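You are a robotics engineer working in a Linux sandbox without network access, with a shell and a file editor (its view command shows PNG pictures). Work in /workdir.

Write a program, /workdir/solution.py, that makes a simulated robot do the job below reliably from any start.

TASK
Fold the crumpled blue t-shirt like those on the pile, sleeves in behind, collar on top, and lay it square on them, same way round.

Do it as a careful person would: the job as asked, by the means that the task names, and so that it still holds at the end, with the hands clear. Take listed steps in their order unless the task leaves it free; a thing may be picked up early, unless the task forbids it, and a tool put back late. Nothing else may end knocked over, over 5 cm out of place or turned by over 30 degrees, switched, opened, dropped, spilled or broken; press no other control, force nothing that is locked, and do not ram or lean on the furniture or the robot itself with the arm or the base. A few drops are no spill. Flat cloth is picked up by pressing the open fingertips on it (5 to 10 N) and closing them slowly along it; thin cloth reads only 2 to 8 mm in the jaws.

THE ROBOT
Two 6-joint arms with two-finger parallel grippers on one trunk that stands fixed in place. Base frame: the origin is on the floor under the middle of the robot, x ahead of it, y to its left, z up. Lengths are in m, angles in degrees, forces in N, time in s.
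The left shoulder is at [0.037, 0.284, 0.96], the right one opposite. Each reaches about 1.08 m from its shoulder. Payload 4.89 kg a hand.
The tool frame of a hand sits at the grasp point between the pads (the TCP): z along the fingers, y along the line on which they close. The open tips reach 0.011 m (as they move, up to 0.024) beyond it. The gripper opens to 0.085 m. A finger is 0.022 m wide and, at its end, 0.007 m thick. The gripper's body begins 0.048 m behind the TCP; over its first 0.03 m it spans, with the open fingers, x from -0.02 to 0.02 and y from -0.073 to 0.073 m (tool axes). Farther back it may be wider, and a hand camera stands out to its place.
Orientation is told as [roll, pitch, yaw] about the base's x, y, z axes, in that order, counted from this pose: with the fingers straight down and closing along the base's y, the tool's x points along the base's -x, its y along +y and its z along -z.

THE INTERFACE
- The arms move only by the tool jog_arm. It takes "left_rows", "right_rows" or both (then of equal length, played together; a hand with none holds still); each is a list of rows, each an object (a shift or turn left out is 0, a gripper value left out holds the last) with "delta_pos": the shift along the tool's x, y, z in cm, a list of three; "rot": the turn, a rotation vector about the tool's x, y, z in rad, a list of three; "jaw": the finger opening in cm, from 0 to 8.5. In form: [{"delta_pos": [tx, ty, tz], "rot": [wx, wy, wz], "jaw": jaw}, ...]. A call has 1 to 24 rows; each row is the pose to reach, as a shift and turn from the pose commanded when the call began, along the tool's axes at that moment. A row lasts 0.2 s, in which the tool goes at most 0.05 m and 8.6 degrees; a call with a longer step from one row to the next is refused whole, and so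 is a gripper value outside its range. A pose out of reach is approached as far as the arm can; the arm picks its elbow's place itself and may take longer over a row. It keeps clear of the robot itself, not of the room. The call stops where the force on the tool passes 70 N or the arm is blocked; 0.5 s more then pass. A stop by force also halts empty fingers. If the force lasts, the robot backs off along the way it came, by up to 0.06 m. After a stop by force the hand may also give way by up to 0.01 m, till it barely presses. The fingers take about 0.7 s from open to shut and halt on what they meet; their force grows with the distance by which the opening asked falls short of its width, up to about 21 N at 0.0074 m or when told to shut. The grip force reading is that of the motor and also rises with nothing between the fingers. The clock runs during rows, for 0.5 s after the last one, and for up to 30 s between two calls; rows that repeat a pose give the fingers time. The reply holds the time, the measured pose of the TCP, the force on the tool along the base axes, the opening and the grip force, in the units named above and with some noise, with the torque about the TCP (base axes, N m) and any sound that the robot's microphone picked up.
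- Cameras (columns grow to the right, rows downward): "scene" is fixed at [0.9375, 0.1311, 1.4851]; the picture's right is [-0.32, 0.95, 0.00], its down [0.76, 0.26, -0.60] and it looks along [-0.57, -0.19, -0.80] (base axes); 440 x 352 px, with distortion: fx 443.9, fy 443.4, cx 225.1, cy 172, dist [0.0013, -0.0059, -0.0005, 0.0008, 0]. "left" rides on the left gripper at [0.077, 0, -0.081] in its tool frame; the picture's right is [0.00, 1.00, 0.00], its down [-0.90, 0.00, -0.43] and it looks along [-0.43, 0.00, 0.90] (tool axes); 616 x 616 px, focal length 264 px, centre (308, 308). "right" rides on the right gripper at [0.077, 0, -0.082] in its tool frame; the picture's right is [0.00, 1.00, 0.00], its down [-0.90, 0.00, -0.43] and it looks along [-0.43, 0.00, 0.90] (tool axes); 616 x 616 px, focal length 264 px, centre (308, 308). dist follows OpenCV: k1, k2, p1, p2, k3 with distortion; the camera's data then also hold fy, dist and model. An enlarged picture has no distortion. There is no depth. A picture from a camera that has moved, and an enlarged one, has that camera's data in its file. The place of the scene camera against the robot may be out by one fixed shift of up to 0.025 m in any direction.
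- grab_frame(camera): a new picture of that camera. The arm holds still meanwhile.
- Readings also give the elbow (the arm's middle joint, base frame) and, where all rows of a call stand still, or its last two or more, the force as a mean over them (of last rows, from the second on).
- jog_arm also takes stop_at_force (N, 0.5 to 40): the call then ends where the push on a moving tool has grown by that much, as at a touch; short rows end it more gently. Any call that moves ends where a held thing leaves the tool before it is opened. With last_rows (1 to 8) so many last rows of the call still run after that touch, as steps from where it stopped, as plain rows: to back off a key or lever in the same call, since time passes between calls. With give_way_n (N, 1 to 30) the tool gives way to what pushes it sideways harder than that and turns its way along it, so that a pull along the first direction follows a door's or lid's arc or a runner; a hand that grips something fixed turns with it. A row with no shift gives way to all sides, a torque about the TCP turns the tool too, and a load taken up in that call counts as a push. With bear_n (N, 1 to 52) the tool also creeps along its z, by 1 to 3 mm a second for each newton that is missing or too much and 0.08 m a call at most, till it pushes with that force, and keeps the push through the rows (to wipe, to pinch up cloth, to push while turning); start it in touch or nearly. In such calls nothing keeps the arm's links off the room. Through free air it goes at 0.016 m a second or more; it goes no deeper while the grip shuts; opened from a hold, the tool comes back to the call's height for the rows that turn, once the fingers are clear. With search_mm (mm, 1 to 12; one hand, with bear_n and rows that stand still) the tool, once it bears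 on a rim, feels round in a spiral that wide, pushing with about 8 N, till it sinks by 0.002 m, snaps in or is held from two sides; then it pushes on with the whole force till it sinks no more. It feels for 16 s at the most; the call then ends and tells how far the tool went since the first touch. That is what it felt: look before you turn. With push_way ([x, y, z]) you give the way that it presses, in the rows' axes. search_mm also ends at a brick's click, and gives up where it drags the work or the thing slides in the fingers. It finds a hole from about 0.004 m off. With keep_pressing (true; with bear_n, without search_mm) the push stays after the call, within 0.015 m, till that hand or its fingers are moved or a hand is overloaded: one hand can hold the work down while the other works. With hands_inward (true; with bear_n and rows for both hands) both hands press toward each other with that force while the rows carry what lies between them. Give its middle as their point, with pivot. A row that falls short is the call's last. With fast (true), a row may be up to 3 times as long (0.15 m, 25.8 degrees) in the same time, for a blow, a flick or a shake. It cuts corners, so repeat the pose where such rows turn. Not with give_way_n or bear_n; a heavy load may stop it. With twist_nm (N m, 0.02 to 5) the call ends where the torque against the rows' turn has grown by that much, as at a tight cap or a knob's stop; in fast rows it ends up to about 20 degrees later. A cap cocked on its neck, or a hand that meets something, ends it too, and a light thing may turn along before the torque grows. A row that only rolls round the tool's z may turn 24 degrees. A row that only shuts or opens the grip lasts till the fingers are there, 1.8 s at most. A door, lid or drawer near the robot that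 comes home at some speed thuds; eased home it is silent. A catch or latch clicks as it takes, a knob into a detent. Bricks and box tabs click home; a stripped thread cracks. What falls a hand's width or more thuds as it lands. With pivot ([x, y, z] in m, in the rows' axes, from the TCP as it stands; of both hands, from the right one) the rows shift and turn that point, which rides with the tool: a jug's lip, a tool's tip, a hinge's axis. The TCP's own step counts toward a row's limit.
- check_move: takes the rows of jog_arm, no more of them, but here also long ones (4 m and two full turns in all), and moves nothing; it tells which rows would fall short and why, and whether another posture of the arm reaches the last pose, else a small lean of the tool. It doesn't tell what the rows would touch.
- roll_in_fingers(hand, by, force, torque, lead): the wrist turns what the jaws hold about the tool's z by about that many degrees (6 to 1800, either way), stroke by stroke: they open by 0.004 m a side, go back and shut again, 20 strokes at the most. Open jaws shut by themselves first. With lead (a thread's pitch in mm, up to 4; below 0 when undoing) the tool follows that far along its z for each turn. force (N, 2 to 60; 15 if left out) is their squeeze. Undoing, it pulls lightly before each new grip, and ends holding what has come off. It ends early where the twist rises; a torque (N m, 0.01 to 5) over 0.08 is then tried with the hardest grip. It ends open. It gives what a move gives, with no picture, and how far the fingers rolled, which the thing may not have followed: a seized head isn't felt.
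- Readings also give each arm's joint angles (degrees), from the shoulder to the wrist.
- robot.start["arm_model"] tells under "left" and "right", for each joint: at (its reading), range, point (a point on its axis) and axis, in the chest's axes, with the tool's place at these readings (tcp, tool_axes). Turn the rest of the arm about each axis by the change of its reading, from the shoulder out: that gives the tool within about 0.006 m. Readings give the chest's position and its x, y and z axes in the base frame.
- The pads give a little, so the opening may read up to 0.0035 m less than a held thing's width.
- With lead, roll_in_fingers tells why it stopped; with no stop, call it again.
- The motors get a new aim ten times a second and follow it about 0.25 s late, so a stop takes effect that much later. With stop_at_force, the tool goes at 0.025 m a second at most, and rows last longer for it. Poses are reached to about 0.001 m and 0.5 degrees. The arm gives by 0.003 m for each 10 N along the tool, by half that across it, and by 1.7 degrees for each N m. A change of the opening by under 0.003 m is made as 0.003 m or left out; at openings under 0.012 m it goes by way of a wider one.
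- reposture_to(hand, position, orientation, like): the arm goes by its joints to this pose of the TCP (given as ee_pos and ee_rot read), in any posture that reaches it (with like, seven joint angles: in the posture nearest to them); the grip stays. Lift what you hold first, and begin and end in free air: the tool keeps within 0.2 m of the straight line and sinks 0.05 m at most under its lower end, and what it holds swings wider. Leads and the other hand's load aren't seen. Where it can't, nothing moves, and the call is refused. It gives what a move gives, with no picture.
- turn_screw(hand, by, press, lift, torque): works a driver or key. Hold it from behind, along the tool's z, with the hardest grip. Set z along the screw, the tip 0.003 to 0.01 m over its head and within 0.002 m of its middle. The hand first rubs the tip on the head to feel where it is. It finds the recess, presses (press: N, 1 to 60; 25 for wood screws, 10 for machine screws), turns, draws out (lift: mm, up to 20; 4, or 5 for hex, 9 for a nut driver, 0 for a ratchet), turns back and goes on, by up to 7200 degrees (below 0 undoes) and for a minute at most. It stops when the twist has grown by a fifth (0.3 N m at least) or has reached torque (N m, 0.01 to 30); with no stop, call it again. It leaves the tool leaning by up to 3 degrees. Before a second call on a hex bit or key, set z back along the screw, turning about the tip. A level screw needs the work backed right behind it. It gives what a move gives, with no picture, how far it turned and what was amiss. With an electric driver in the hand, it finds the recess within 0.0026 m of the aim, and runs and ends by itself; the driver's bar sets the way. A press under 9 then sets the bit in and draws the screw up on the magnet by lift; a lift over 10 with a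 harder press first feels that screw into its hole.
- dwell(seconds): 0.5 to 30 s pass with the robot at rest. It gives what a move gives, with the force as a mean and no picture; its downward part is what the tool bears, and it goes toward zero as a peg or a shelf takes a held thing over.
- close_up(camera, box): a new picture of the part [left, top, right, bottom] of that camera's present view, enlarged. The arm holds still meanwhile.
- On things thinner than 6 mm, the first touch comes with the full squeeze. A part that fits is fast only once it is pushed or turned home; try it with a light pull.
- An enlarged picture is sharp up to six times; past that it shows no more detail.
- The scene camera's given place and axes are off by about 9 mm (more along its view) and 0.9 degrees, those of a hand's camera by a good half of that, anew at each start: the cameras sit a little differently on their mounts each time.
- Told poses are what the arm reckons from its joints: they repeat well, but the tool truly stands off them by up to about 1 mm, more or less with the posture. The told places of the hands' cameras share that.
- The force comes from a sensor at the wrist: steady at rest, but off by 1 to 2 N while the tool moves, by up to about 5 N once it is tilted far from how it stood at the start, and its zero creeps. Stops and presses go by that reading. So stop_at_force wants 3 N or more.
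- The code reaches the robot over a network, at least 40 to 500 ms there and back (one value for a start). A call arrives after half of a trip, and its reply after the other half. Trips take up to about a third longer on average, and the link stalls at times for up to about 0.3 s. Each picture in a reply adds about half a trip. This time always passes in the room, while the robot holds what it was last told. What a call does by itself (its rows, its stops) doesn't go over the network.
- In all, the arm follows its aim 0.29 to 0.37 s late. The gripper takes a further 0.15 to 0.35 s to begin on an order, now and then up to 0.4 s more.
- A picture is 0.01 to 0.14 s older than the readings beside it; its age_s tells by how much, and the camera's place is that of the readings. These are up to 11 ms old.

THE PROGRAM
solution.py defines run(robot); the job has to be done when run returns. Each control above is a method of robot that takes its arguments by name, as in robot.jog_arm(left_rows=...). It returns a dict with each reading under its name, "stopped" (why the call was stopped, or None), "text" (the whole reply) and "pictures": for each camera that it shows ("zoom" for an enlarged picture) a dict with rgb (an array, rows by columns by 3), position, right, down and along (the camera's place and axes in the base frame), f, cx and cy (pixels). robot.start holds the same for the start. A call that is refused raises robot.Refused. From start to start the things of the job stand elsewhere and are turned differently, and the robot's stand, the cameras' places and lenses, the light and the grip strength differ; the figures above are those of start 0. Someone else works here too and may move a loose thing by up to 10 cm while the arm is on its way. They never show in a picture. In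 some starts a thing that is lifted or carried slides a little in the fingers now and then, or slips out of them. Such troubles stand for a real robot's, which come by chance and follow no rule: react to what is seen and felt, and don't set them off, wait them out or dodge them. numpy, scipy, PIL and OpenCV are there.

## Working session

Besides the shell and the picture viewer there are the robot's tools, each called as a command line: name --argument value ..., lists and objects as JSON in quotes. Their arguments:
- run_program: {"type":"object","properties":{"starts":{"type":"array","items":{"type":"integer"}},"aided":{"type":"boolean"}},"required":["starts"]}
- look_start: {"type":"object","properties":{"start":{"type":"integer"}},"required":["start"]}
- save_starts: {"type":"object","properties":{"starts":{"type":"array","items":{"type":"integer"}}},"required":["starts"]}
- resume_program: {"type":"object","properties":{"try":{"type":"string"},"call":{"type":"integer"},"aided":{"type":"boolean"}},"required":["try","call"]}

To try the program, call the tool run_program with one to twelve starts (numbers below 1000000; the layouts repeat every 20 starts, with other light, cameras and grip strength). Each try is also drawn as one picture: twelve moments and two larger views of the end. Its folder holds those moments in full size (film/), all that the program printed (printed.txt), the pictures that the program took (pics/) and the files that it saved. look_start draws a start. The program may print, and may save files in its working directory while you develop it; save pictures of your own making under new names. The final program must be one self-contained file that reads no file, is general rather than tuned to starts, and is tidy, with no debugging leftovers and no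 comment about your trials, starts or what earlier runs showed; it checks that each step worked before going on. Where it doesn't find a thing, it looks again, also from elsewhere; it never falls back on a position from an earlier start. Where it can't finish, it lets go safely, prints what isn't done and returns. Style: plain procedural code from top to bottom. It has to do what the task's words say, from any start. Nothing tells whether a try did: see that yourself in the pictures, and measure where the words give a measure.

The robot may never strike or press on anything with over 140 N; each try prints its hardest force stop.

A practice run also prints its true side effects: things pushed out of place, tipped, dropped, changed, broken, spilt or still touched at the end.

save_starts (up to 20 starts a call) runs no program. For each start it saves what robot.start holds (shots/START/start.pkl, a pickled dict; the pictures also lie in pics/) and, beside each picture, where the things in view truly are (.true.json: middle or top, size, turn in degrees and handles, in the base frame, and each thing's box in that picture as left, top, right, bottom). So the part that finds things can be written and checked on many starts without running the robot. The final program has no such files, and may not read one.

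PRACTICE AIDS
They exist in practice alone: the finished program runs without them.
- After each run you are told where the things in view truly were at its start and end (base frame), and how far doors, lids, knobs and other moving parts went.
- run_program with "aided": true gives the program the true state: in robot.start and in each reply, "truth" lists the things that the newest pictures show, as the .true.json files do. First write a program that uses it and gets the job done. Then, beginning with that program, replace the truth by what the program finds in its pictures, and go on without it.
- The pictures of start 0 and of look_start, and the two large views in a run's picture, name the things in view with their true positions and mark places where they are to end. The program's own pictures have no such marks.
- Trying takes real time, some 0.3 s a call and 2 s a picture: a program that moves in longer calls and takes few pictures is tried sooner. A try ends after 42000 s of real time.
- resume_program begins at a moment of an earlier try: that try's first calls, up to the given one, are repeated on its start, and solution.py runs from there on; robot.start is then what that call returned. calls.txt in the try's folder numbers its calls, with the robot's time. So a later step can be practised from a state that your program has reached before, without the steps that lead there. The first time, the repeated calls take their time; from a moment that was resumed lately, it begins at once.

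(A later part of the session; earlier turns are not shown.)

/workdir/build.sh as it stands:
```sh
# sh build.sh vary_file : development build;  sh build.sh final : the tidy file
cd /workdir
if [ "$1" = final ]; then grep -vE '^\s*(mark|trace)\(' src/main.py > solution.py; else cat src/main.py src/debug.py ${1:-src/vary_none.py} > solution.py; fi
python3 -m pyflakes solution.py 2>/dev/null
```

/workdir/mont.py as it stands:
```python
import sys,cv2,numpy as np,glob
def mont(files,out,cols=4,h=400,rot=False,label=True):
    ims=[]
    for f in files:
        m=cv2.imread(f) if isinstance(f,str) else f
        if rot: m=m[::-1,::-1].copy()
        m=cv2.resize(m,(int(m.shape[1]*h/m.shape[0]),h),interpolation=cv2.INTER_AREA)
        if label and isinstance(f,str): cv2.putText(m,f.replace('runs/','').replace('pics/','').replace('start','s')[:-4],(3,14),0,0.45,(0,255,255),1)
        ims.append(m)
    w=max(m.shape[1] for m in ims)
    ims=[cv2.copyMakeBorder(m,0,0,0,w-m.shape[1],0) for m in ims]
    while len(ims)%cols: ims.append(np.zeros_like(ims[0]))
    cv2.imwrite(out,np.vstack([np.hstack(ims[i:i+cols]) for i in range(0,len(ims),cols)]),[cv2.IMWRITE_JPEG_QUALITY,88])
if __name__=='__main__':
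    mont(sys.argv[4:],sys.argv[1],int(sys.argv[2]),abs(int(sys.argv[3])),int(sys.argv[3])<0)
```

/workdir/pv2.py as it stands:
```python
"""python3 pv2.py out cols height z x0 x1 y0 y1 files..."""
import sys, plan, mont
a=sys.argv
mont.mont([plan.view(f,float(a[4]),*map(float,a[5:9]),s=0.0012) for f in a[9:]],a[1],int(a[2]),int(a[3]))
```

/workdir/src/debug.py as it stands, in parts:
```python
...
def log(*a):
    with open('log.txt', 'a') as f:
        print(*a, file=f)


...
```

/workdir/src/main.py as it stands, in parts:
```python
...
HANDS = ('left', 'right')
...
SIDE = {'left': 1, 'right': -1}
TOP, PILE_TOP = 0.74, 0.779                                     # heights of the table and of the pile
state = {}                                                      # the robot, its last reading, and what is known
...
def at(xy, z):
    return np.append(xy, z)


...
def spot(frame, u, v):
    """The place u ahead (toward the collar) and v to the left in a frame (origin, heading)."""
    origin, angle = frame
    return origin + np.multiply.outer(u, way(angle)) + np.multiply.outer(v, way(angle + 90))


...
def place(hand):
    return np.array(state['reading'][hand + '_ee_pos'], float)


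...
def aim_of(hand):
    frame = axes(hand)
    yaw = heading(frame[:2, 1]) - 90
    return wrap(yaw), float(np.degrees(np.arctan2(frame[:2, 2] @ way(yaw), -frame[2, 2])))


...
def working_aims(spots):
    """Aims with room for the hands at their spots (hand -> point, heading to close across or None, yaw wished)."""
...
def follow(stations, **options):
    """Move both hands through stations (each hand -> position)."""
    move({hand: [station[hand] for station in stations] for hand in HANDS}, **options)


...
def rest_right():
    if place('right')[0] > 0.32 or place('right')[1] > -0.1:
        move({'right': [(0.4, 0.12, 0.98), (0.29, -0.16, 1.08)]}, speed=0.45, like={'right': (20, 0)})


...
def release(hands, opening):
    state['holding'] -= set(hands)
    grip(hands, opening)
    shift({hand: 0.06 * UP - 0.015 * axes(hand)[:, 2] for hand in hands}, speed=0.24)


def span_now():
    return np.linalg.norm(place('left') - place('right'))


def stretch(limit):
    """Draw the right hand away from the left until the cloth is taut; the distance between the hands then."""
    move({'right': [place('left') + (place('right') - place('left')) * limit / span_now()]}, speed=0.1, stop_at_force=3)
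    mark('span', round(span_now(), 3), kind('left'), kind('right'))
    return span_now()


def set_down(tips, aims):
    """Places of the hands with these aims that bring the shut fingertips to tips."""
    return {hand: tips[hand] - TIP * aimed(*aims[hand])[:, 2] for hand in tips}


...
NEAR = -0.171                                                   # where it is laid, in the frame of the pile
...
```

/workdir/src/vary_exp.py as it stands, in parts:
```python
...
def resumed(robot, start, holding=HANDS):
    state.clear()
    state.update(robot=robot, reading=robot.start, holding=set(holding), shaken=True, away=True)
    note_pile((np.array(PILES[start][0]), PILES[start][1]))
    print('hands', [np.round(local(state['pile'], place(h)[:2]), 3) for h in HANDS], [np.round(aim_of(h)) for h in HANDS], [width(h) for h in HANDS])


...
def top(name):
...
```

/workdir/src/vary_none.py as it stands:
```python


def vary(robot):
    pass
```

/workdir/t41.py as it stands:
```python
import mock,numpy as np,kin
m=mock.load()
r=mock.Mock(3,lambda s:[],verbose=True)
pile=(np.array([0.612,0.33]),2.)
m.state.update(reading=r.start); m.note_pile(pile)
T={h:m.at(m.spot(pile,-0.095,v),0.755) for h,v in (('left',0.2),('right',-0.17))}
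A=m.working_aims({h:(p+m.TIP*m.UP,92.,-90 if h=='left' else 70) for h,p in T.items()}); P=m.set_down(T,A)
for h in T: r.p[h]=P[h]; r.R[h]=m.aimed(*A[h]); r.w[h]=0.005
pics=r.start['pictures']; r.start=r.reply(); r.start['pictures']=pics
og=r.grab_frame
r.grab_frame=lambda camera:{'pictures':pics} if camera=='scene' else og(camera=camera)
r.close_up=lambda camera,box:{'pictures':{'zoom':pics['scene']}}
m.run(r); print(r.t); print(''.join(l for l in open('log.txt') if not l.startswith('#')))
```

resume_program --try "024_start49" --call 71 --aided true

```text
start 49: the program ran to its end; ended at 225 s after 28 calls; force stops 0; side effects: clean tees was pushed out of place; picture: runs/025_start49/film.png
truly, at the start (base frame, m): blue work t-shirt middle [0.759, -0.069, 0.779], its own corners (two of the hem, then the upper outer ends) [[0.64, -0.013, 0.742], [0.715, -0.046, 0.742], [0.74, -0.135, 0.741], [0.692, 0.059, 0.741]], the middle of its top edge [0.879, -0.091, 0.742], 14% lying open; folded work t-shirt middle [0.689, 0.56, 0.769], turned -86.0 degrees; folded work t-shirt middle [0.682, 0.558, 0.749], turned -89.0 degrees
truly, at the end (base frame, m): blue work t-shirt middle [0.591, 0.29, 0.775], its own corners (two of the hem, then the upper outer ends) [[0.741, 0.488, 0.759], [0.7, 0.107, 0.746], [0.683, 0.082, 0.762], [0.66, 0.484, 0.777]], the middle of its top edge [0.771, 0.269, 0.786], 43% lying open
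hands [array([-0.08 ,  0.203]), array([-0.114, -0.167])] [array([-90.,   0.]), array([90.,  0.])] [0.0031, 0.0028]
0 0.372 [array([-90.,   0.]), array([90.,  0.])] [[-0.1, -1.1, 0.0], [-0.3, -1.2, -0.9]]
1 0.416 [array([-90.,   0.]), array([150., -30.])] [[-0.4, -4.1, 0.0], [0.3, 1.4, -0.3]]
2 0.405 [array([-90.,   0.]), array([160., -70.])] [[-0.3, -3.0, 0.3], [0.6, -0.3, 0.1]]
3 0.407 [array([-90.,  -0.]), array([140., -40.])] [[-0.8, -2.4, -0.1], [0.5, 0.5, -0.7]]
4 0.405 [array([-90.,  -0.]), array([110., -30.])] [[-0.4, -1.5, 0.2], [0.5, -0.3, -0.4]]
5 0.404 [array([-90.,  -0.]), array([90.,  0.])] [[-0.1, -1.5, 0.6], [1.3, 0.3, 0.0]]
6 [-0.104 -0.008] 1.1 0.184 0.118
```

```bash
cd /workdir && d=runs/025_start49 && ls $d && python3 mont.py v/a.jpg 6 340 $d/x[0-5]_left.jpg $d/x[0-5]_right.jpg && python3 mont.py v/b.jpg 3 480 $d/x[1-5]_scene.jpg $d/x6_top.jpg; grep -A1 '^#' $d/log.txt | cut -c1-260
```

```text
calls.txt
film
film.png
log.txt
pics
printed.txt
solution.py
x0_left.jpg
x0_right.jpg
x1_left.jpg
x1_right.jpg
x1_scene.jpg
x2_left.jpg
x2_right.jpg
x2_scene.jpg
x3_left.jpg
x3_right.jpg
x3_scene.jpg
x4_left.jpg
x4_right.jpg
x4_scene.jpg
x5_left.jpg
x5_right.jpg
x5_scene.jpg
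x6_top.jpg
#1 t=193.5 w=1607 l:[0.6309, 0.4983, 1.1888] a(-90,-0) F[-0.1, -1.1, -0.9] w3.1 g34.3 r:[0.6509, 0.127, 1.1893] a(150,-30) F[0.4, -0.2, -1.2] w2.8 g29.4 
     T [[0.599, 0.48, 0.836], [0.645, 0.118, 0.856], [0.724, 0.116, 0.951], [0.622, 0.473, 0.927]] n[0.675, 0.256, 0.831] open 0.12
#2 t=196.7 w=1630 l:[0.6309, 0.4971, 1.1887] a(-90,0) F[-0.4, -4.1, 0.0] w3.1 g34.4 r:[0.6539, 0.0822, 1.1886] a(150,-30) F[0.3, 1.4, -0.3] w2.8 g29.7 
     T [[0.604, 0.455, 0.844], [0.639, 0.099, 0.857], [0.712, 0.075, 0.948], [0.622, 0.446, 0.931]] n[0.666, 0.228, 0.839] open 0.11
--
#3 t=201.4 w=1676 l:[0.793, 0.5252, 1.1241] a(-90,0) F[-0.3, -3.0, 0.3] w3.1 g34.3 r:[0.8165, 0.1205, 1.1252] a(160,-70) F[0.6, -0.3, 0.1] w2.8 g29.3 
     T [[0.771, 0.47, 0.779], [0.825, 0.083, 0.804], [0.908, 0.116, 0.902], [0.79, 0.471, 0.866]] n[0.845, 0.252, 0.781] open 0.11
#4 t=205.1 w=1707 l:[0.7178, 0.5212, 1.0519] a(-90,-0) F[-0.8, -2.4, -0.1] w3.1 g34.6 r:[0.7422, 0.1146, 1.0509] a(140,-40) F[0.5, 0.5, -0.7] w2.8 g29.0 
     T [[0.797, 0.477, 0.748], [0.742, 0.096, 0.742], [0.788, 0.088, 0.81], [0.748, 0.474, 0.797]] n[0.827, 0.258, 0.742] open 0.15
#5 t=208.9 w=1741 l:[0.6285, 0.5148, 0.9688] a(-90,-0) F[-0.4, -1.5, 0.2] w3.1 g35.0 r:[0.652, 0.1106, 0.9703] a(110,-30) F[0.5, -0.3, -0.4] w2.8 g29.6 
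     T [[0.811, 0.47, 0.752], [0.749, 0.097, 0.742], [0.745, 0.084, 0.763], [0.744, 0.473, 0.78]] n[0.827, 0.258, 0.742] open 0.25
#6 t=213.8 w=1794 l:[0.4287, 0.5024, 0.8113] a(-90,-0) F[-0.1, -1.5, 0.6] w3.1 g35.3 r:[0.4527, 0.0995, 0.8108] a(90,0) F[1.3, 0.3, 0.0] w2.8 g28.9 
     T [[0.741, 0.488, 0.759], [0.7, 0.107, 0.745], [0.682, 0.082, 0.761], [0.66, 0.484, 0.777]] n[0.771, 0.269, 0.787] open 0.42
#7 t=216.8 w=1826 l:[0.4289, 0.5023, 0.8114] a(-90,-0) F[-0.4, -1.2, 0.3] w25.2 g0.2 r:[0.4528, 0.0996, 0.8109] a(90,0) F[0.7, -0.8, -0.2] w24.9 g0.1 
     T [[0.741, 0.488, 0.759], [0.7, 0.107, 0.746], [0.683, 0.082, 0.762], [0.66, 0.484, 0.777]] n[0.771, 0.269, 0.786] open 0.43
#8 t=218.2 w=1830 l:[0.428, 0.5029, 0.8861] a(-90,-0) F[-0.7, -1.2, 0.0] w25.2 g0.0 r:[0.4528, 0.0994, 0.8858] a(90,0) F[0.8, -0.6, -0.9] w24.9 g0.1 
     T [[0.741, 0.488, 0.759], [0.7, 0.107, 0.746], [0.683, 0.082, 0.762], [0.66, 0.484, 0.777]] n[0.771, 0.269, 0.786] open 0.43
#9 t=221.8 w=1831 l:[0.4284, 0.5027, 0.886] a(-90,-0) F[-0.8, -1.1, 0.2] w25.2 g0.1 r:[0.2891, -0.1593, 1.0793] a(30,0) F[0.2, 0.0, -0.7] w24.9 g0.0 
     T [[0.741, 0.488, 0.759], [0.7, 0.107, 0.746], [0.683, 0.082, 0.762], [0.66, 0.484, 0.777]] n[0.771, 0.269, 0.786] open 0.43
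#10 t=224.2 w=1833 l:[0.5871, 0.3034, 1.2593] a(-90,0) F[-0.2, -1.0, -0.2] w85.1 g0.0 r:[0.2891, -0.1595, 1.0793] a(30,0) F[0.5, -0.4, -0.4] w24.9 g0.0 
     T [[0.741, 0.488, 0.759], [0.7, 0.107, 0.746], [0.683, 0.082, 0.762], [0.66, 0.484, 0.777]] n[0.771, 0.269, 0.786] open 0.43
```

View /workdir/v/a.jpg

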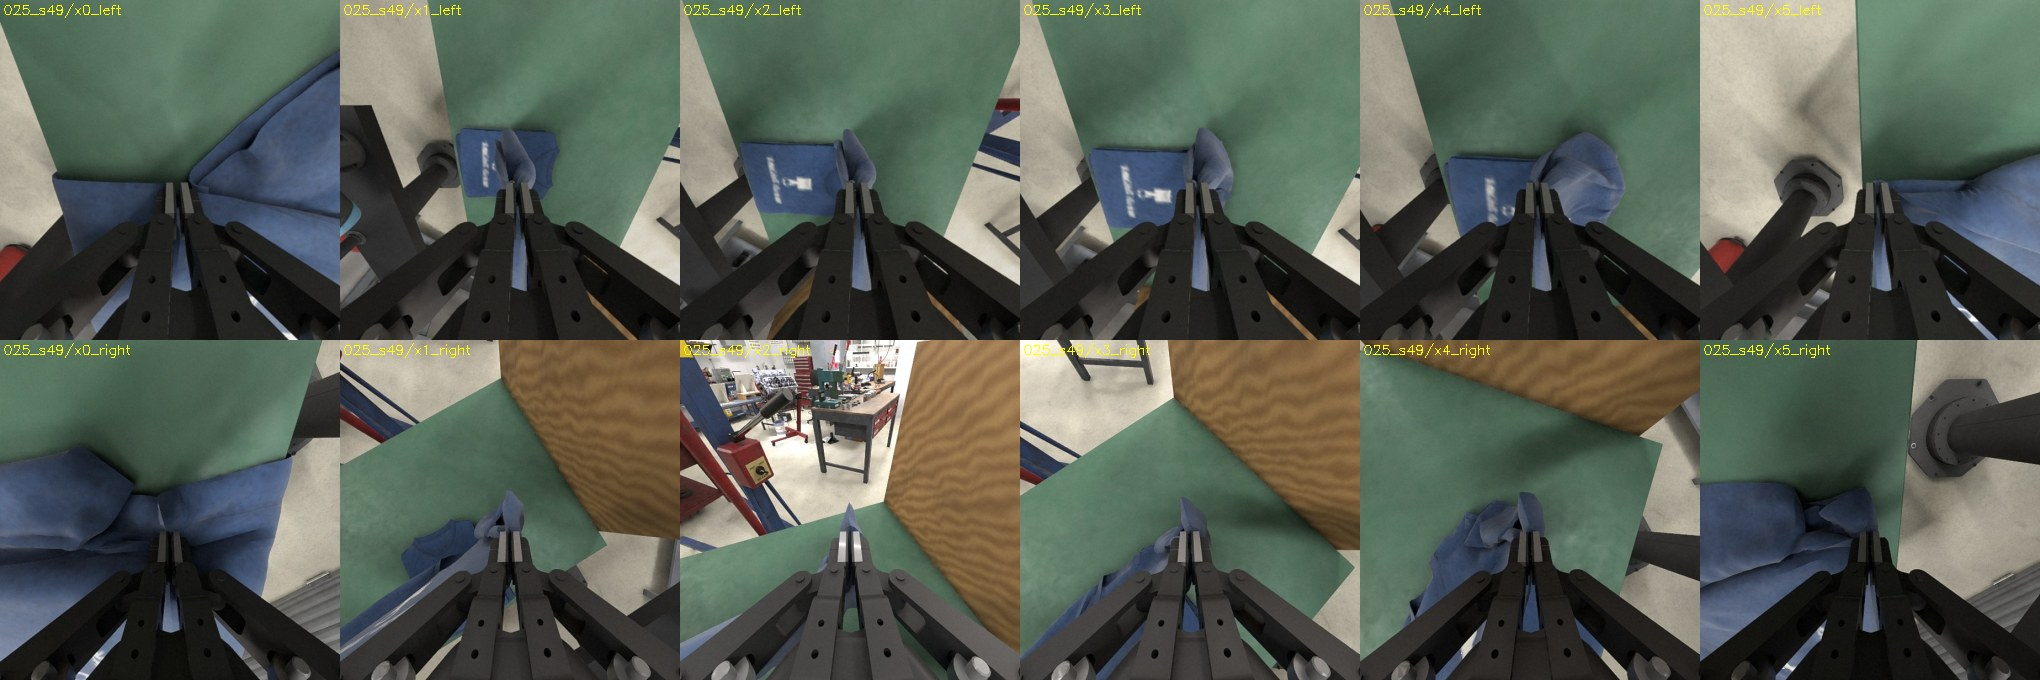

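View /workdir/v/b.jpg

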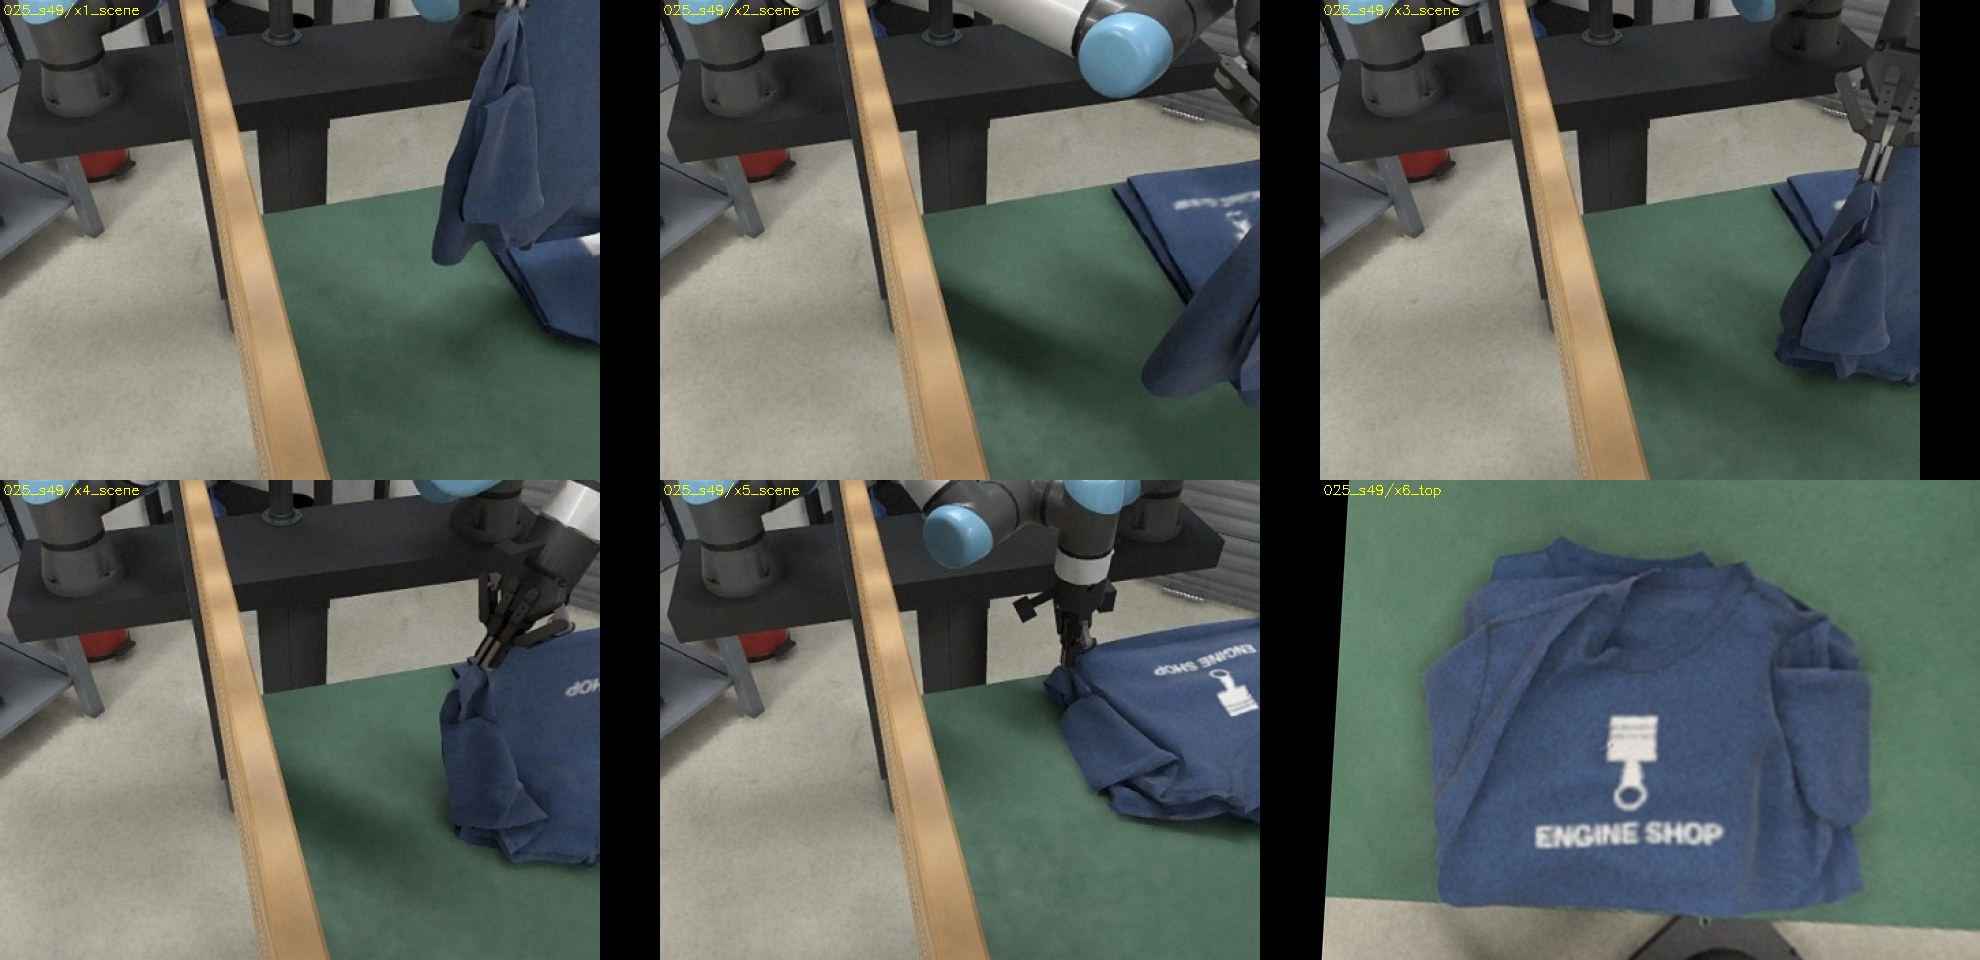

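```bash
cd /workdir && fs=""; for s in 49 50 54 51 52 55 48 53 56 57 58 59; do fs="$fs $(ls keep/024_start$s/pics/*left.png | tail -12 | head -1)"; done; python3 pv2.py v/a.jpg 4 500 0.746 0.44 1.04 -0.2 0.40 $fs
```

```text
(no output)
```

View /workdir/v/a.jpg

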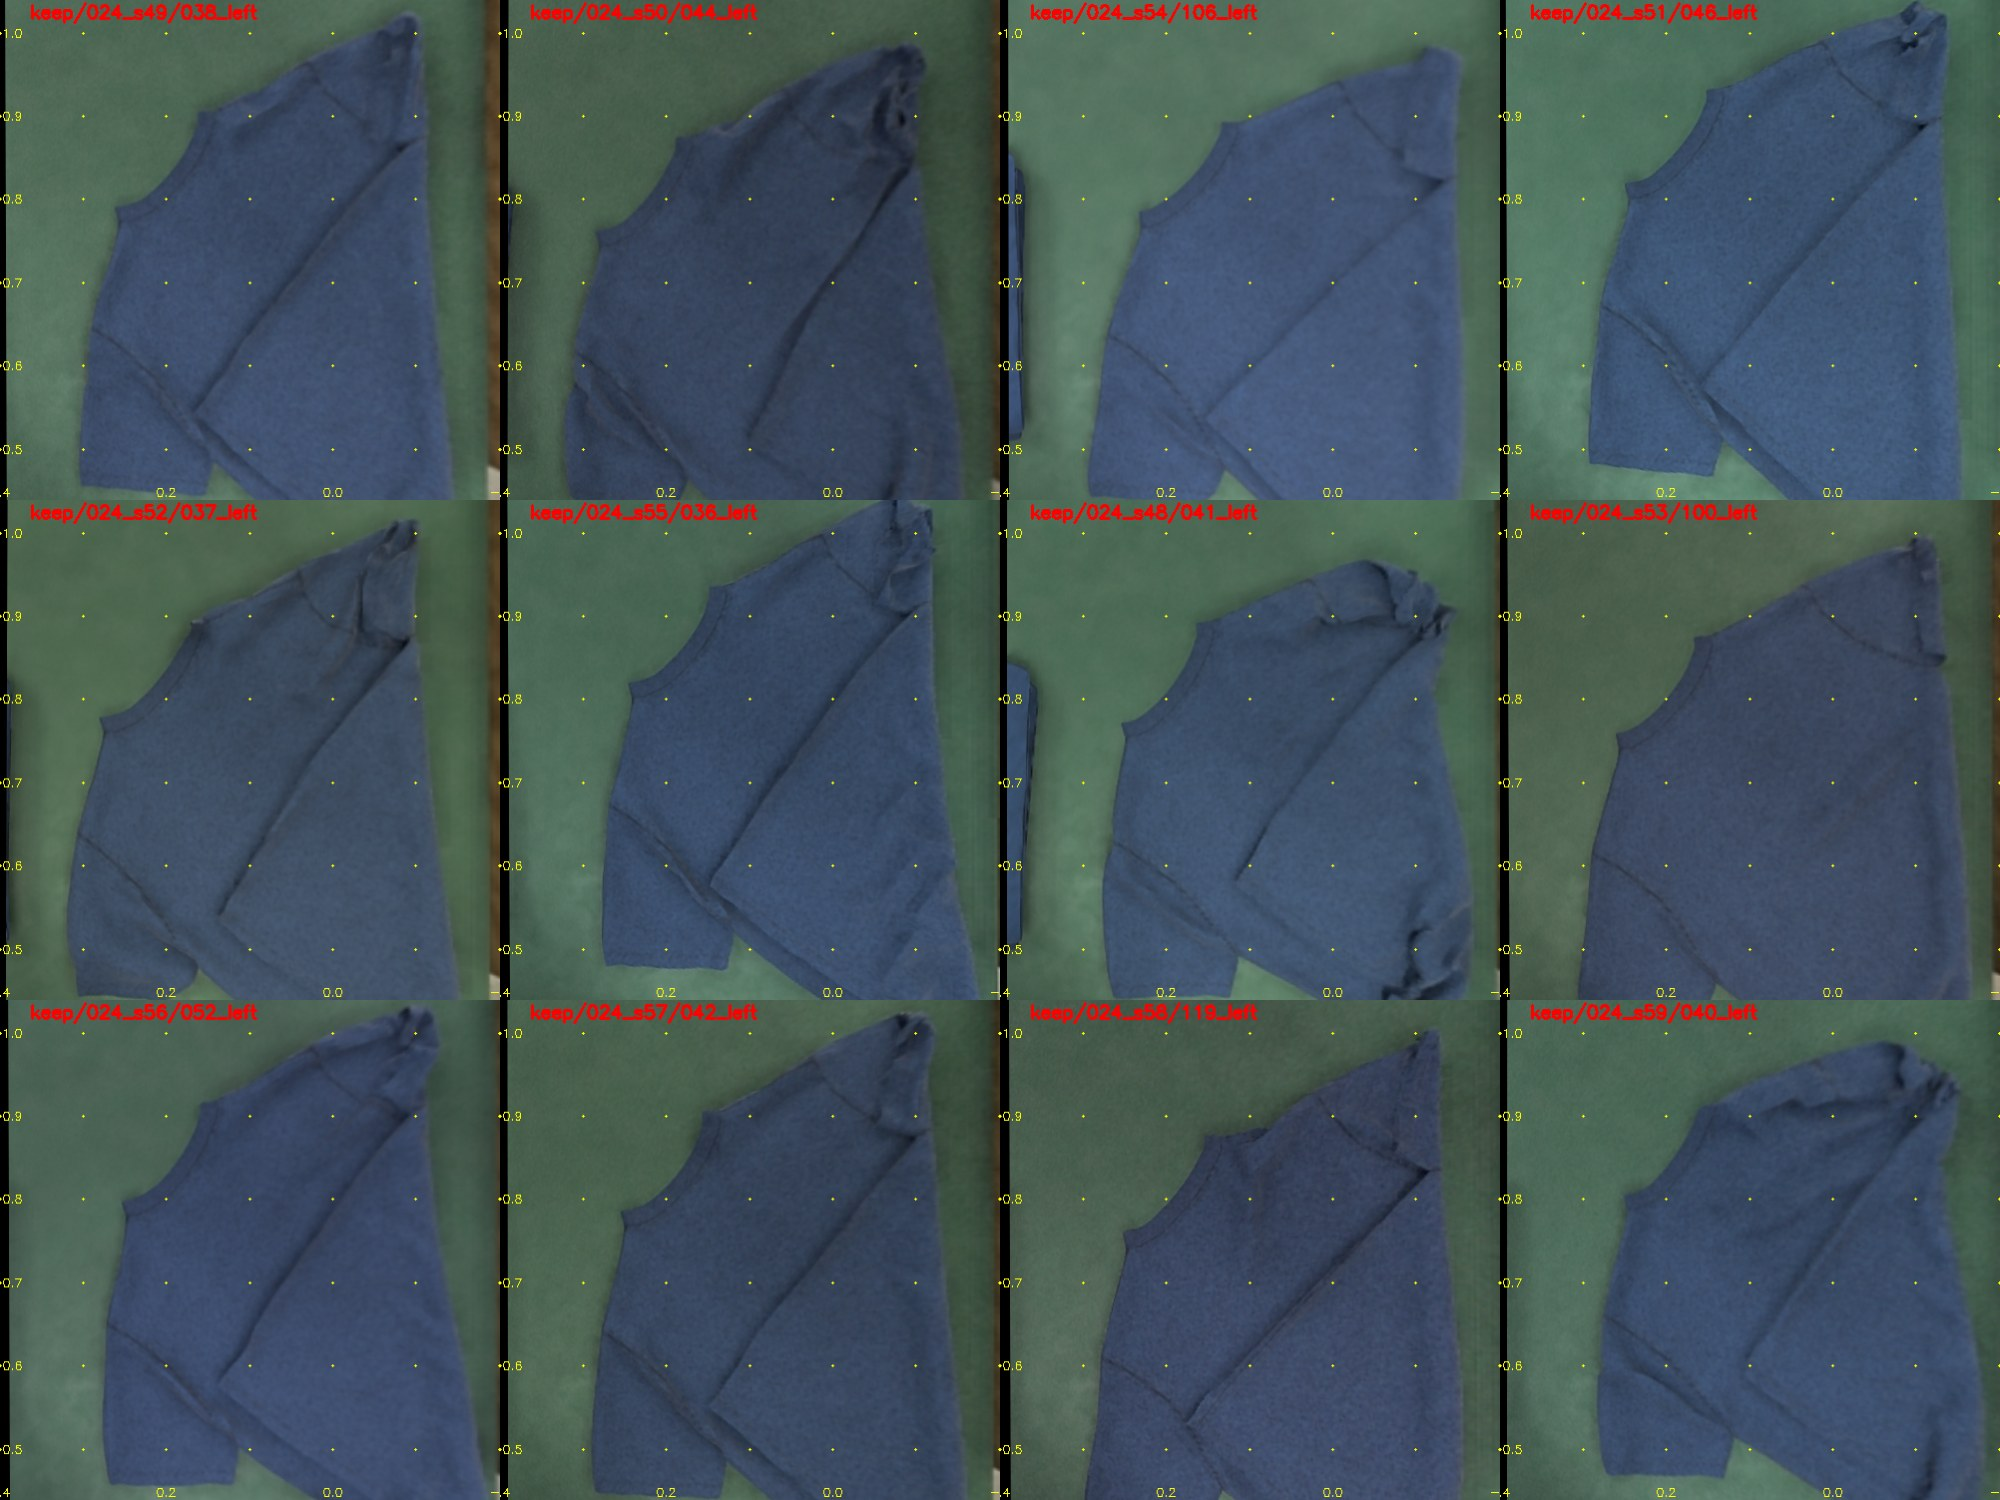

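```bash
cd /workdir && ls -d runs/01[79]_*/log.txt runs/020*/log.txt 2>/dev/null | wc -l; f=$(ls runs/019_*/log.txt | head -1); awk '/== far/{p=1} p{print} /== side/{if(p&&++n==2)exit}' $f | cut -c1-230
```

```text
24
== far [ 0.906 -0.002] [-0.01 -0.  ]
#46 t=131.2 w=2106 l:[0.8932, -0.0013, 0.7778] a(-30,10) F[-0.5, 0.0, 0.9] w34.8 g0.1 r:[0.5717, 0.0036, 0.8944] a(-10,80) F[-0.8, 0.7, -2.2] w2.7 g23.7 
     T [[0.534, 0.047, 0.75], [0.366, -0.035, 0.579], [0.583, 0.085, 0.773], [0.915, -0.057, 0.786]] n[0.726, 0.076, 0.807] open 0.34
#47 t=132.8 w=2137 l:[0.8923, 0.0001, 0.7667] a(-30,10) F[-0.4, 0.6, 1.9] w34.8 g0.2 r:[0.5716, 0.0038, 0.8944] a(-10,80) F[-0.9, 0.5, -2.3] w2.7 g24.1 
     T [[0.534, 0.047, 0.75], [0.366, -0.035, 0.579], [0.583, 0.085, 0.773], [0.916, -0.048, 0.778]] n[0.727, 0.076, 0.808] open 0.34
== pinch left [ 0.896 -0.002] ((-30.0), (10.0)) z 0.0016
#48 t=136.9 w=2223 l:[0.8931, -0.0005, 0.7676] a(-30,10) F[-1.0, 0.5, 6.1] w6.5 g3.5 r:[0.5715, 0.0038, 0.8945] a(-10,80) F[-0.7, 0.5, -2.2] w2.7 g23.8 
     T [[0.534, 0.047, 0.75], [0.366, -0.035, 0.579], [0.583, 0.085, 0.773], [0.924, -0.046, 0.775]] n[0.729, 0.074, 0.81] open 0.34
#49 t=142.6 w=2351 l:[0.8931, -0.0005, 0.7676] a(-30,10) F[-1.1, 0.8, 6.2] w6.5 g3.6 r:[0.5715, 0.0038, 0.8945] a(-10,80) F[-0.9, 0.5, -2.2] w2.7 g23.9 
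     T [[0.534, 0.047, 0.75], [0.366, -0.035, 0.579], [0.583, 0.085, 0.773], [0.924, -0.046, 0.775]] n[0.729, 0.074, 0.81] open 0.34
== grip ('left', 0.0065, 3.6, 6.2)
#50 t=144.4 w=2387 l:[0.8933, -0.0003, 0.7679] a(-30,10) F[-0.1, 0.5, 2.3] w10.9 g0.0 r:[0.5716, 0.0038, 0.8944] a(-10,80) F[-0.6, 0.6, -2.2] w2.7 g24.1 
     T [[0.534, 0.047, 0.75], [0.366, -0.035, 0.579], [0.583, 0.085, 0.773], [0.925, -0.048, 0.775]] n[0.728, 0.074, 0.808] open 0.34
#51 t=150.1 w=2512 l:[0.8932, -0.0003, 0.7678] a(-30,10) F[0.2, 0.4, 3.1] w4.1 g7.2 r:[0.5715, 0.0038, 0.8944] a(-10,80) F[-0.8, 0.6, -2.2] w2.7 g24.0 
     T [[0.534, 0.047, 0.75], [0.366, -0.035, 0.579], [0.583, 0.085, 0.773], [0.927, -0.046, 0.775]] n[0.73, 0.074, 0.809] open 0.34
== grip ('left', 0.0041, 7.2, 3.1)
#52 t=151.2 w=2537 l:[0.8931, -0.0002, 0.7681] a(-30,10) F[0.2, 0.6, 1.4] w8.3 g0.0 r:[0.5716, 0.0038, 0.8944] a(-10,80) F[-0.9, 0.9, -2.1] w2.7 g24.0 
     T [[0.534, 0.047, 0.75], [0.366, -0.035, 0.579], [0.583, 0.085, 0.773], [0.926, -0.047, 0.774]] n[0.728, 0.074, 0.808] open 0.34
#53 t=152.6 w=2567 l:[0.8931, -0.0002, 0.7678] a(-30,10) F[0.4, 0.3, 2.8] w3.6 g18.8 r:[0.5716, 0.0038, 0.8944] a(-10,80) F[-0.6, 0.6, -2.3] w2.7 g24.6 
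     T [[0.534, 0.047, 0.75], [0.366, -0.035, 0.579], [0.583, 0.085, 0.773], [0.927, -0.045, 0.775]] n[0.729, 0.074, 0.809] open 0.34
== grip ('left', 0.0036, 18.8, 2.8)
#54 t=153.5 w=2589 l:[0.8918, -0.0001, 0.7782] a(-30,10) F[-0.3, 0.9, 0.3] w3.6 g18.0 r:[0.5716, 0.0038, 0.8944] a(-10,80) F[-1.0, 0.8, -2.1] w2.7 g24.1 
     T [[0.534, 0.047, 0.75], [0.366, -0.035, 0.579], [0.583, 0.085, 0.773], [0.926, -0.048, 0.779]] n[0.727, 0.074, 0.807] open 0.34
== held ('left', 0.0036, 18.0)
#55 t=157.6 w=2671 l:[0.828, 0.2139, 1.2864] a(50,40) F[-0.1, 0.1, 0.5] w3.6 g18.7 r:[0.5526, 0.1131, 1.2859] a(26,57) F[-0.4, -1.5, -2.3] w2.7 g23.6 
     T [[0.786, 0.161, 0.75], [0.511, -0.021, 0.742], [0.566, 0.126, 1.131], [0.875, 0.254, 1.177]] n[0.662, 0.221, 1.161] open 0.21
#56 t=160.9 w=2726 l:[0.3408, 0.4927, 1.3389] a(100,-0) F[0.0, 0.5, 0.0] w3.6 g18.4 r:[0.3404, 0.1629, 1.34] a(60,30) F[-0.7, -1.2, -0.6] w2.7 g24.7 
     T [[0.455, 0.472, 0.751], [0.427, 0.121, 0.741], [0.378, 0.118, 1.194], [0.36, 0.539, 1.208]] n[0.304, 0.319, 1.214] open 0.2
#57 t=166.5 w=2810 l:[0.3408, 0.4931, 1.3386] a(100,0) F[0.3, -1.4, 0.3] w3.6 g18.6 r:[0.3408, 0.0427, 1.3401] a(60,30) F[-0.8, 0.4, -0.8] w2.7 g24.2 
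     T [[0.365, 0.476, 0.736], [0.392, 0.072, 0.729], [0.372, 0.01, 1.19], [0.344, 0.535, 1.204]] n[0.31, 0.26, 1.311] open 0.12
== span 0.45 l3:0.141 r2:0.157
#58 t=171.6 w=2908 l:[0.76, 0.5455, 0.813] a(100,-0) F[-0.4, -3.8, 1.5] w3.6 g18.9 r:[0.7623, 0.1097, 0.8165] a(-20,50) F[-1.8, 5.0, -0.8] w2.7 g23.6 
     T [[0.398, 0.476, 0.533], [0.369, 0.103, 0.552], [0.687, 0.106, 0.741], [0.67, 0.585, 0.741]] n[0.753, 0.302, 0.809] open 0.55
#59 t=173.8 w=2955 l:[0.7598, 0.5454, 0.8128] a(100,-0) F[-0.1, 0.2, 0.5] w50.0 g0.1 r:[0.7629, 0.1094, 0.8161] a(-20,50) F[-0.3, 0.1, -0.4] w50.3 g0.0 
     T [[0.399, 0.481, 0.534], [0.374, 0.1, 0.55], [0.687, 0.107, 0.741], [0.68, 0.579, 0.741]] n[0.784, 0.273, 0.785] open 0.56
#60 t=174.9 w=2956 l:[0.7598, 0.5475, 0.8883] a(100,0) F[-0.2, 0.1, 0.7] w50.0 g0.1 r:[0.7527, 0.113, 0.8859] a(-20,50) F[-0.2, -0.2, -1.2] w50.3 g0.1 
     T [[0.399, 0.481, 0.534], [0.374, 0.1, 0.55], [0.687, 0.107, 0.741], [0.68, 0.579, 0.741]] n[0.784, 0.273, 0.785] open 0.56
#61 t=177.6 w=2958 l:[0.7601, 0.5466, 0.8884] a(100,0) F[0.0, 0.8, 1.2] w50.0 g0.2 r:[0.2909, -0.1619, 1.0796] a(20,0) F[-0.5, -0.6, 0.4] w50.3 g0.1 
     T [[0.399, 0.481, 0.534], [0.374, 0.1, 0.55], [0.687, 0.107, 0.741], [0.68, 0.579, 0.741]] n[0.784, 0.273, 0.785] open 0.56
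#62 t=181.2 w=2961 l:[0.5844, 0.231, 1.2588] a(-90,0) F[0.2, 0.2, 0.5] w84.8 g0.0 r:[0.2912, -0.1621, 1.08] a(20,-0) F[-0.2, -0.2, 0.2] w50.3 g0.1 
     T [[0.399, 0.481, 0.534], [0.374, 0.1, 0.55], [0.687, 0.107, 0.741], [0.68, 0.579, 0.741]] n[0.784, 0.273, 0.785] open 0.56
== picture
== front [-0.017 -0.005] -4.5 0.178 0.118
== shape ([[179, -237], [156, 222], [-189, 210], [-237, -230]], 0.802)
== side 0.209 0.166
== side 0.219 0.17
```

```bash
cd /workdir && cat > t42.py <<'EOF'
import re,glob,sys,numpy as np
for f in sorted(glob.glob('runs/01[79]_*/log.txt')):
    L=open(f).read().split('\n')
    i=max(k for k,l in enumerate(L) if l.startswith('== far'))
    out=[];fr=[];sd=[];sp=[]
    for k in range(i,len(L)):
        l=L[k]
        if l.startswith('#'):
            p=eval(re.search(r'l:(\[.*?\])',l)[1])
            t=re.match(r'\s+T (\[\[.*\]\]) n(\[.*\]) open',L[k+1])
            if t and abs(p[0]-0.34)<0.01 and abs(p[2]-1.34)<0.01:
                T=np.array(eval(t[1])); out.append(' '.join('%4d'%x for x in 1000*T[:2].ravel()))
        if l.startswith('== front'): fr.append([float(x) for x in re.findall(r'-?[\d.]+',l)])
        if l.startswith('== side'): sd.append(float(l.split()[2]))
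        if l.startswith('== span'): sp.append(float(l.split()[2]))
    if len(fr)>1: print(f[5:-8].ljust(12),' | '.join(out),'span',sp[:2],'v0 %3d a %4.1f'%(1000*fr[0][1],fr[0][2]),sd[:2],'off %3d'%(1000*fr[1][1]+35))
EOF
python3 t42.py
```

```text
017_start0    390  518  729  457  132  742 |  321  479  721  383   80  720 span [0.427, 0.434] v0   6 a -1.9 [0.212, 0.213] off   8
017_start1    323  482  787  390  203  742 |  366  457  785  386  148  729 span [0.436, 0.441] v0 -28 a -5.3 [0.225, 0.201] off -10
017_start10   443  418  787  455  126  742 |  426  409  788  458  121  742 span [0.404, 0.416] v0   9 a -4.0 [0.192, 0.215] off   2
017_start11   402  505  732  447  108  742 |  305  475  722  356   51  700 span [0.438, 0.454] v0 -27 a -3.5 [0.218, 0.225] off   5
017_start2    416  506  742  459   91  742 |  333  484  725  366   42  711 span [0.429, 0.445] v0 -17 a -3.6 [0.218, 0.225] off   7
017_start3    357  450  745  404  141  741 |  300  458  742  351   69  732 span [0.427, 0.425] v0  23 a -4.3 [0.181, 0.225] off  22
017_start4    355  454  728  478  156  742 |  316  439  729  488  144  742 span [0.406, 0.45] v0  29 a -4.5 [0.185, 0.225] off  10
017_start5    466  557  742  446  116  741 |  406  519  731  467  102  741 span [0.416, 0.442] v0 -11 a -1.5 [0.218, 0.21] off   5
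017_start6    430  483  752  432  111  742 |  398  456  732  453  100  742 span [0.415, 0.446] v0  -1 a  1.9 [0.214, 0.219] off   2
017_start7    314  502  743  360  111  734 |  320  475  742  379   81  733 span [0.404, 0.439] v0   5 a -1.9 [0.204, 0.219] off   8Traceback (most recent call last):
  File "/workdir/t42.py", line 4, in <module>
    i=max(k for k,l in enumerate(L) if l.startswith('== far'))
ValueError: max() iterable argument is empty
```

```bash
cd /workdir && sed -i "s/    i=max(k for k,l in enumerate(L) if l.startswith('== far'))/    i=max([k for k,l in enumerate(L) if l.startswith('== far')],default=0)/" t42.py && python3 t42.py | tail -14
```

```text
017_start4    355  454  728  478  156  742 |  316  439  729  488  144  742 span [0.406, 0.45] v0  29 a -4.5 [0.185, 0.225] off  10
017_start5    466  557  742  446  116  741 |  406  519  731  467  102  741 span [0.416, 0.442] v0 -11 a -1.5 [0.218, 0.21] off   5
017_start6    430  483  752  432  111  742 |  398  456  732  453  100  742 span [0.415, 0.446] v0  -1 a  1.9 [0.214, 0.219] off   2
017_start7    314  502  743  360  111  734 |  320  475  742  379   81  733 span [0.404, 0.439] v0   5 a -1.9 [0.204, 0.219] off   8
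019_start24   455  472  751  427  121  741 |  365  476  736  392   72  729 span [0.45, 0.443] v0  -5 a -4.5 [0.209, 0.219] off  22
019_start25   382  547  755  418  121  742 |  391  466  757  409   96  736 span [0.445, 0.447] v0 -30 a -1.4 [0.211, 0.204] off  13
019_start26   342  503  732  439  133  742 |  304  509  731  403  111  729 span [0.41, 0.449] v0  18 a -0.6 [0.212, 0.225] off   8
019_start27   385  559  755  484  136  742 |  367  509  750  364   72  708 span [0.45, 0.427] v0   1 a -8.8 [0.197, 0.219] off   8
019_start28   474  473  749  481   90  742 |  443  466  752  489   78  742 span [0.417, 0.433] v0   4 a -1.9 [0.215, 0.224] off   4
019_start29   354  439  739  446  152  742 |  294  461  735  352  101  701 span [0.422, 0.442] v0  26 a -2.6 [0.199, 0.225] off  11
019_start30   323  501  734  460  174  761 |  329  501  733  459  172  759 span [0.41, 0.457] v0  44 a -4.2 [0.199, 0.225] off  18
019_start31   440  469  766  477  120  750 |  405  440  734  485  111  750 span [0.41, 0.447] v0  16 a -2.2 [0.218, 0.225] off   1
019_start32   485  499  747  462   95  742 |  456  476  750  470   80  742 span [0.41, 0.429] v0  -6 a -3.0 [0.219, 0.21] off -11
019_start34   488  561  742  486  106  746 |  445  539  742  496  101  748 span [0.408, 0.454] v0   1 a -2.6 [0.21, 0.219] off  -3
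```

```bash
cd /workdir && cat > src/e2.py <<'EOF'


START, AHEAD, TILT = 49, 0.07, 0.0


def _run(robot):
    resumed(robot, START)
    taken = {hand: aim_of(hand) for hand in HANDS}

    def places(u, z, span):
        k = min(u / 0.365, 1)
        return {hand: at(spot(state['pile'], NEAR + u, SIDE[hand] * span / 2 - 0.029 + k * AHEAD), PILE_TOP + z - SIDE[hand] * k * TILT) for hand in HANDS}

    lifts = [{hand: place(hand) + offset for hand in HANDS} for offset in ((0.01, 0, 0.06), (0.1, 0, 0.24))]
    follow(lifts + [places(0.2, 0.41, span_now())], like=taken)
    span = stretch(span_now() + 0.08) - 0.01
    aims = working_aims({hand: (p, taken[hand][0], taken[hand][0]) for hand, p in places(0, 0.04, span).items()})
    sweep = [places(u, z, span) for u, z in ((0.365, 0.39), (0.365, 0.345), (0.06, 0.055))]
    follow(sweep + [set_down(places(0, 0.008, span), aims)], speed=0.18, ends=aims, like=taken)
    release(HANDS, 2.5)
    rest_right()
    top('6')
EOF
cat src/exp_base2.py src/e2.py > src/vary_exp.py; sh build.sh src/vary_exp.py; python3 -W ignore t41.py
```

```text
hands [array([-0.088,  0.192]), array([-0.097, -0.178])] [array([-90.,   0.]), array([90.,  0.])] [0.005, 0.005]
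1 t=4 14 l[0.63 0.54 1.19](-90,0) r[0.65 0.17 1.19](160,-30) 
2 t=6 3 r[0.65 0.12 1.19](160,-30) 
3 t=12 24 l[0.43 0.5  0.81](-90,0) r[0.45 0.1  0.81](90,0) 
4 t=14 1 l[0.43 0.5  0.81](-90,0) r[0.45 0.1  0.81](90,0) 
5 t=15 2 l[0.43 0.5  0.89](-90,0) r[0.45 0.1  0.89](90,0) 
6 t=18 8 r[ 0.29 -0.16  1.08](30,0) 
7 t=20 6 l[0.59 0.3  1.26](-90,0) 
20.3
== span 0.418 None None
== picture
```

resume_program --try "024_start49" --call 71 --aided true

```text
start 49: the program ran to its end; ended at 211 s after 8 calls; force stops 0; side effects: clean tees was pushed out of place; picture: runs/026_start49/film.png
truly, at the start (base frame, m): blue work t-shirt middle [0.759, -0.069, 0.779], its own corners (two of the hem, then the upper outer ends) [[0.64, -0.013, 0.742], [0.715, -0.046, 0.742], [0.74, -0.135, 0.741], [0.692, 0.059, 0.741]], the middle of its top edge [0.879, -0.091, 0.742], 14% lying open; folded work t-shirt middle [0.689, 0.56, 0.769], turned -86.0 degrees; folded work t-shirt middle [0.682, 0.558, 0.749], turned -89.0 degrees
truly, at the end (base frame, m): blue work t-shirt middle [0.589, 0.299, 0.776], its own corners (two of the hem, then the upper outer ends) [[0.727, 0.504, 0.745], [0.698, 0.137, 0.742], [0.668, 0.065, 0.744], [0.656, 0.495, 0.772]], the middle of its top edge [0.774, 0.287, 0.784], 44% lying open
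hands [array([-0.08 ,  0.203]), array([-0.114, -0.167])] [array([-90.,   0.]), array([90.,  0.])] [0.0031, 0.0028]
6 [-0.108 -0.009] 0.6000000000000001 0.186 0.125
```

```bash
cd /workdir; d=$(ls -d runs/0* | tail -1); python3 mont.py v/a.jpg 3 480 runs/025_start49/x6_top.jpg $d/x6_top.jpg; grep -A1 '^#' $d/log.txt | cut -c1-260 | head -8
```

```text
#1 t=192.8 w=79 l:[0.628, 0.5364, 1.1888] a(-90,-0) F[0.2, -0.9, 0.2] w3.1 g34.7 r:[0.6482, 0.1654, 1.1899] a(160,-30) F[0.5, -0.8, -0.1] w2.8 g29.8 
     T [[0.607, 0.518, 0.835], [0.638, 0.153, 0.856], [0.713, 0.141, 0.953], [0.626, 0.502, 0.927]] n[0.678, 0.296, 0.828] open 0.12
#2 t=195.8 w=111 l:[0.6282, 0.535, 1.1888] a(-90,0) F[-0.4, -3.9, 0.1] w3.1 g35.2 r:[0.6511, 0.1226, 1.1891] a(160,-30) F[0.3, 1.5, -0.5] w2.8 g29.3 
     T [[0.599, 0.493, 0.844], [0.627, 0.132, 0.858], [0.712, 0.114, 0.95], [0.62, 0.48, 0.932]] n[0.666, 0.269, 0.834] open 0.11
--
#3 t=202.2 w=194 l:[0.428, 0.5026, 0.8107] a(-90,-0) F[-0.2, -1.0, 0.6] w3.1 g35.3 r:[0.4543, 0.0984, 0.8103] a(90,-0) F[1.2, 0.4, -0.3] w2.5 g28.4 
     T [[0.727, 0.504, 0.745], [0.698, 0.137, 0.742], [0.668, 0.065, 0.744], [0.656, 0.495, 0.772]] n[0.774, 0.287, 0.785] open 0.43
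#4 t=203.8 w=219 l:[0.4281, 0.5028, 0.8107] a(-90,-0) F[-0.6, -0.6, 0.2] w25.2 g0.1 r:[0.4543, 0.0986, 0.8105] a(90,-0) F[1.1, -0.4, -0.1] w24.4 g0.0 
```

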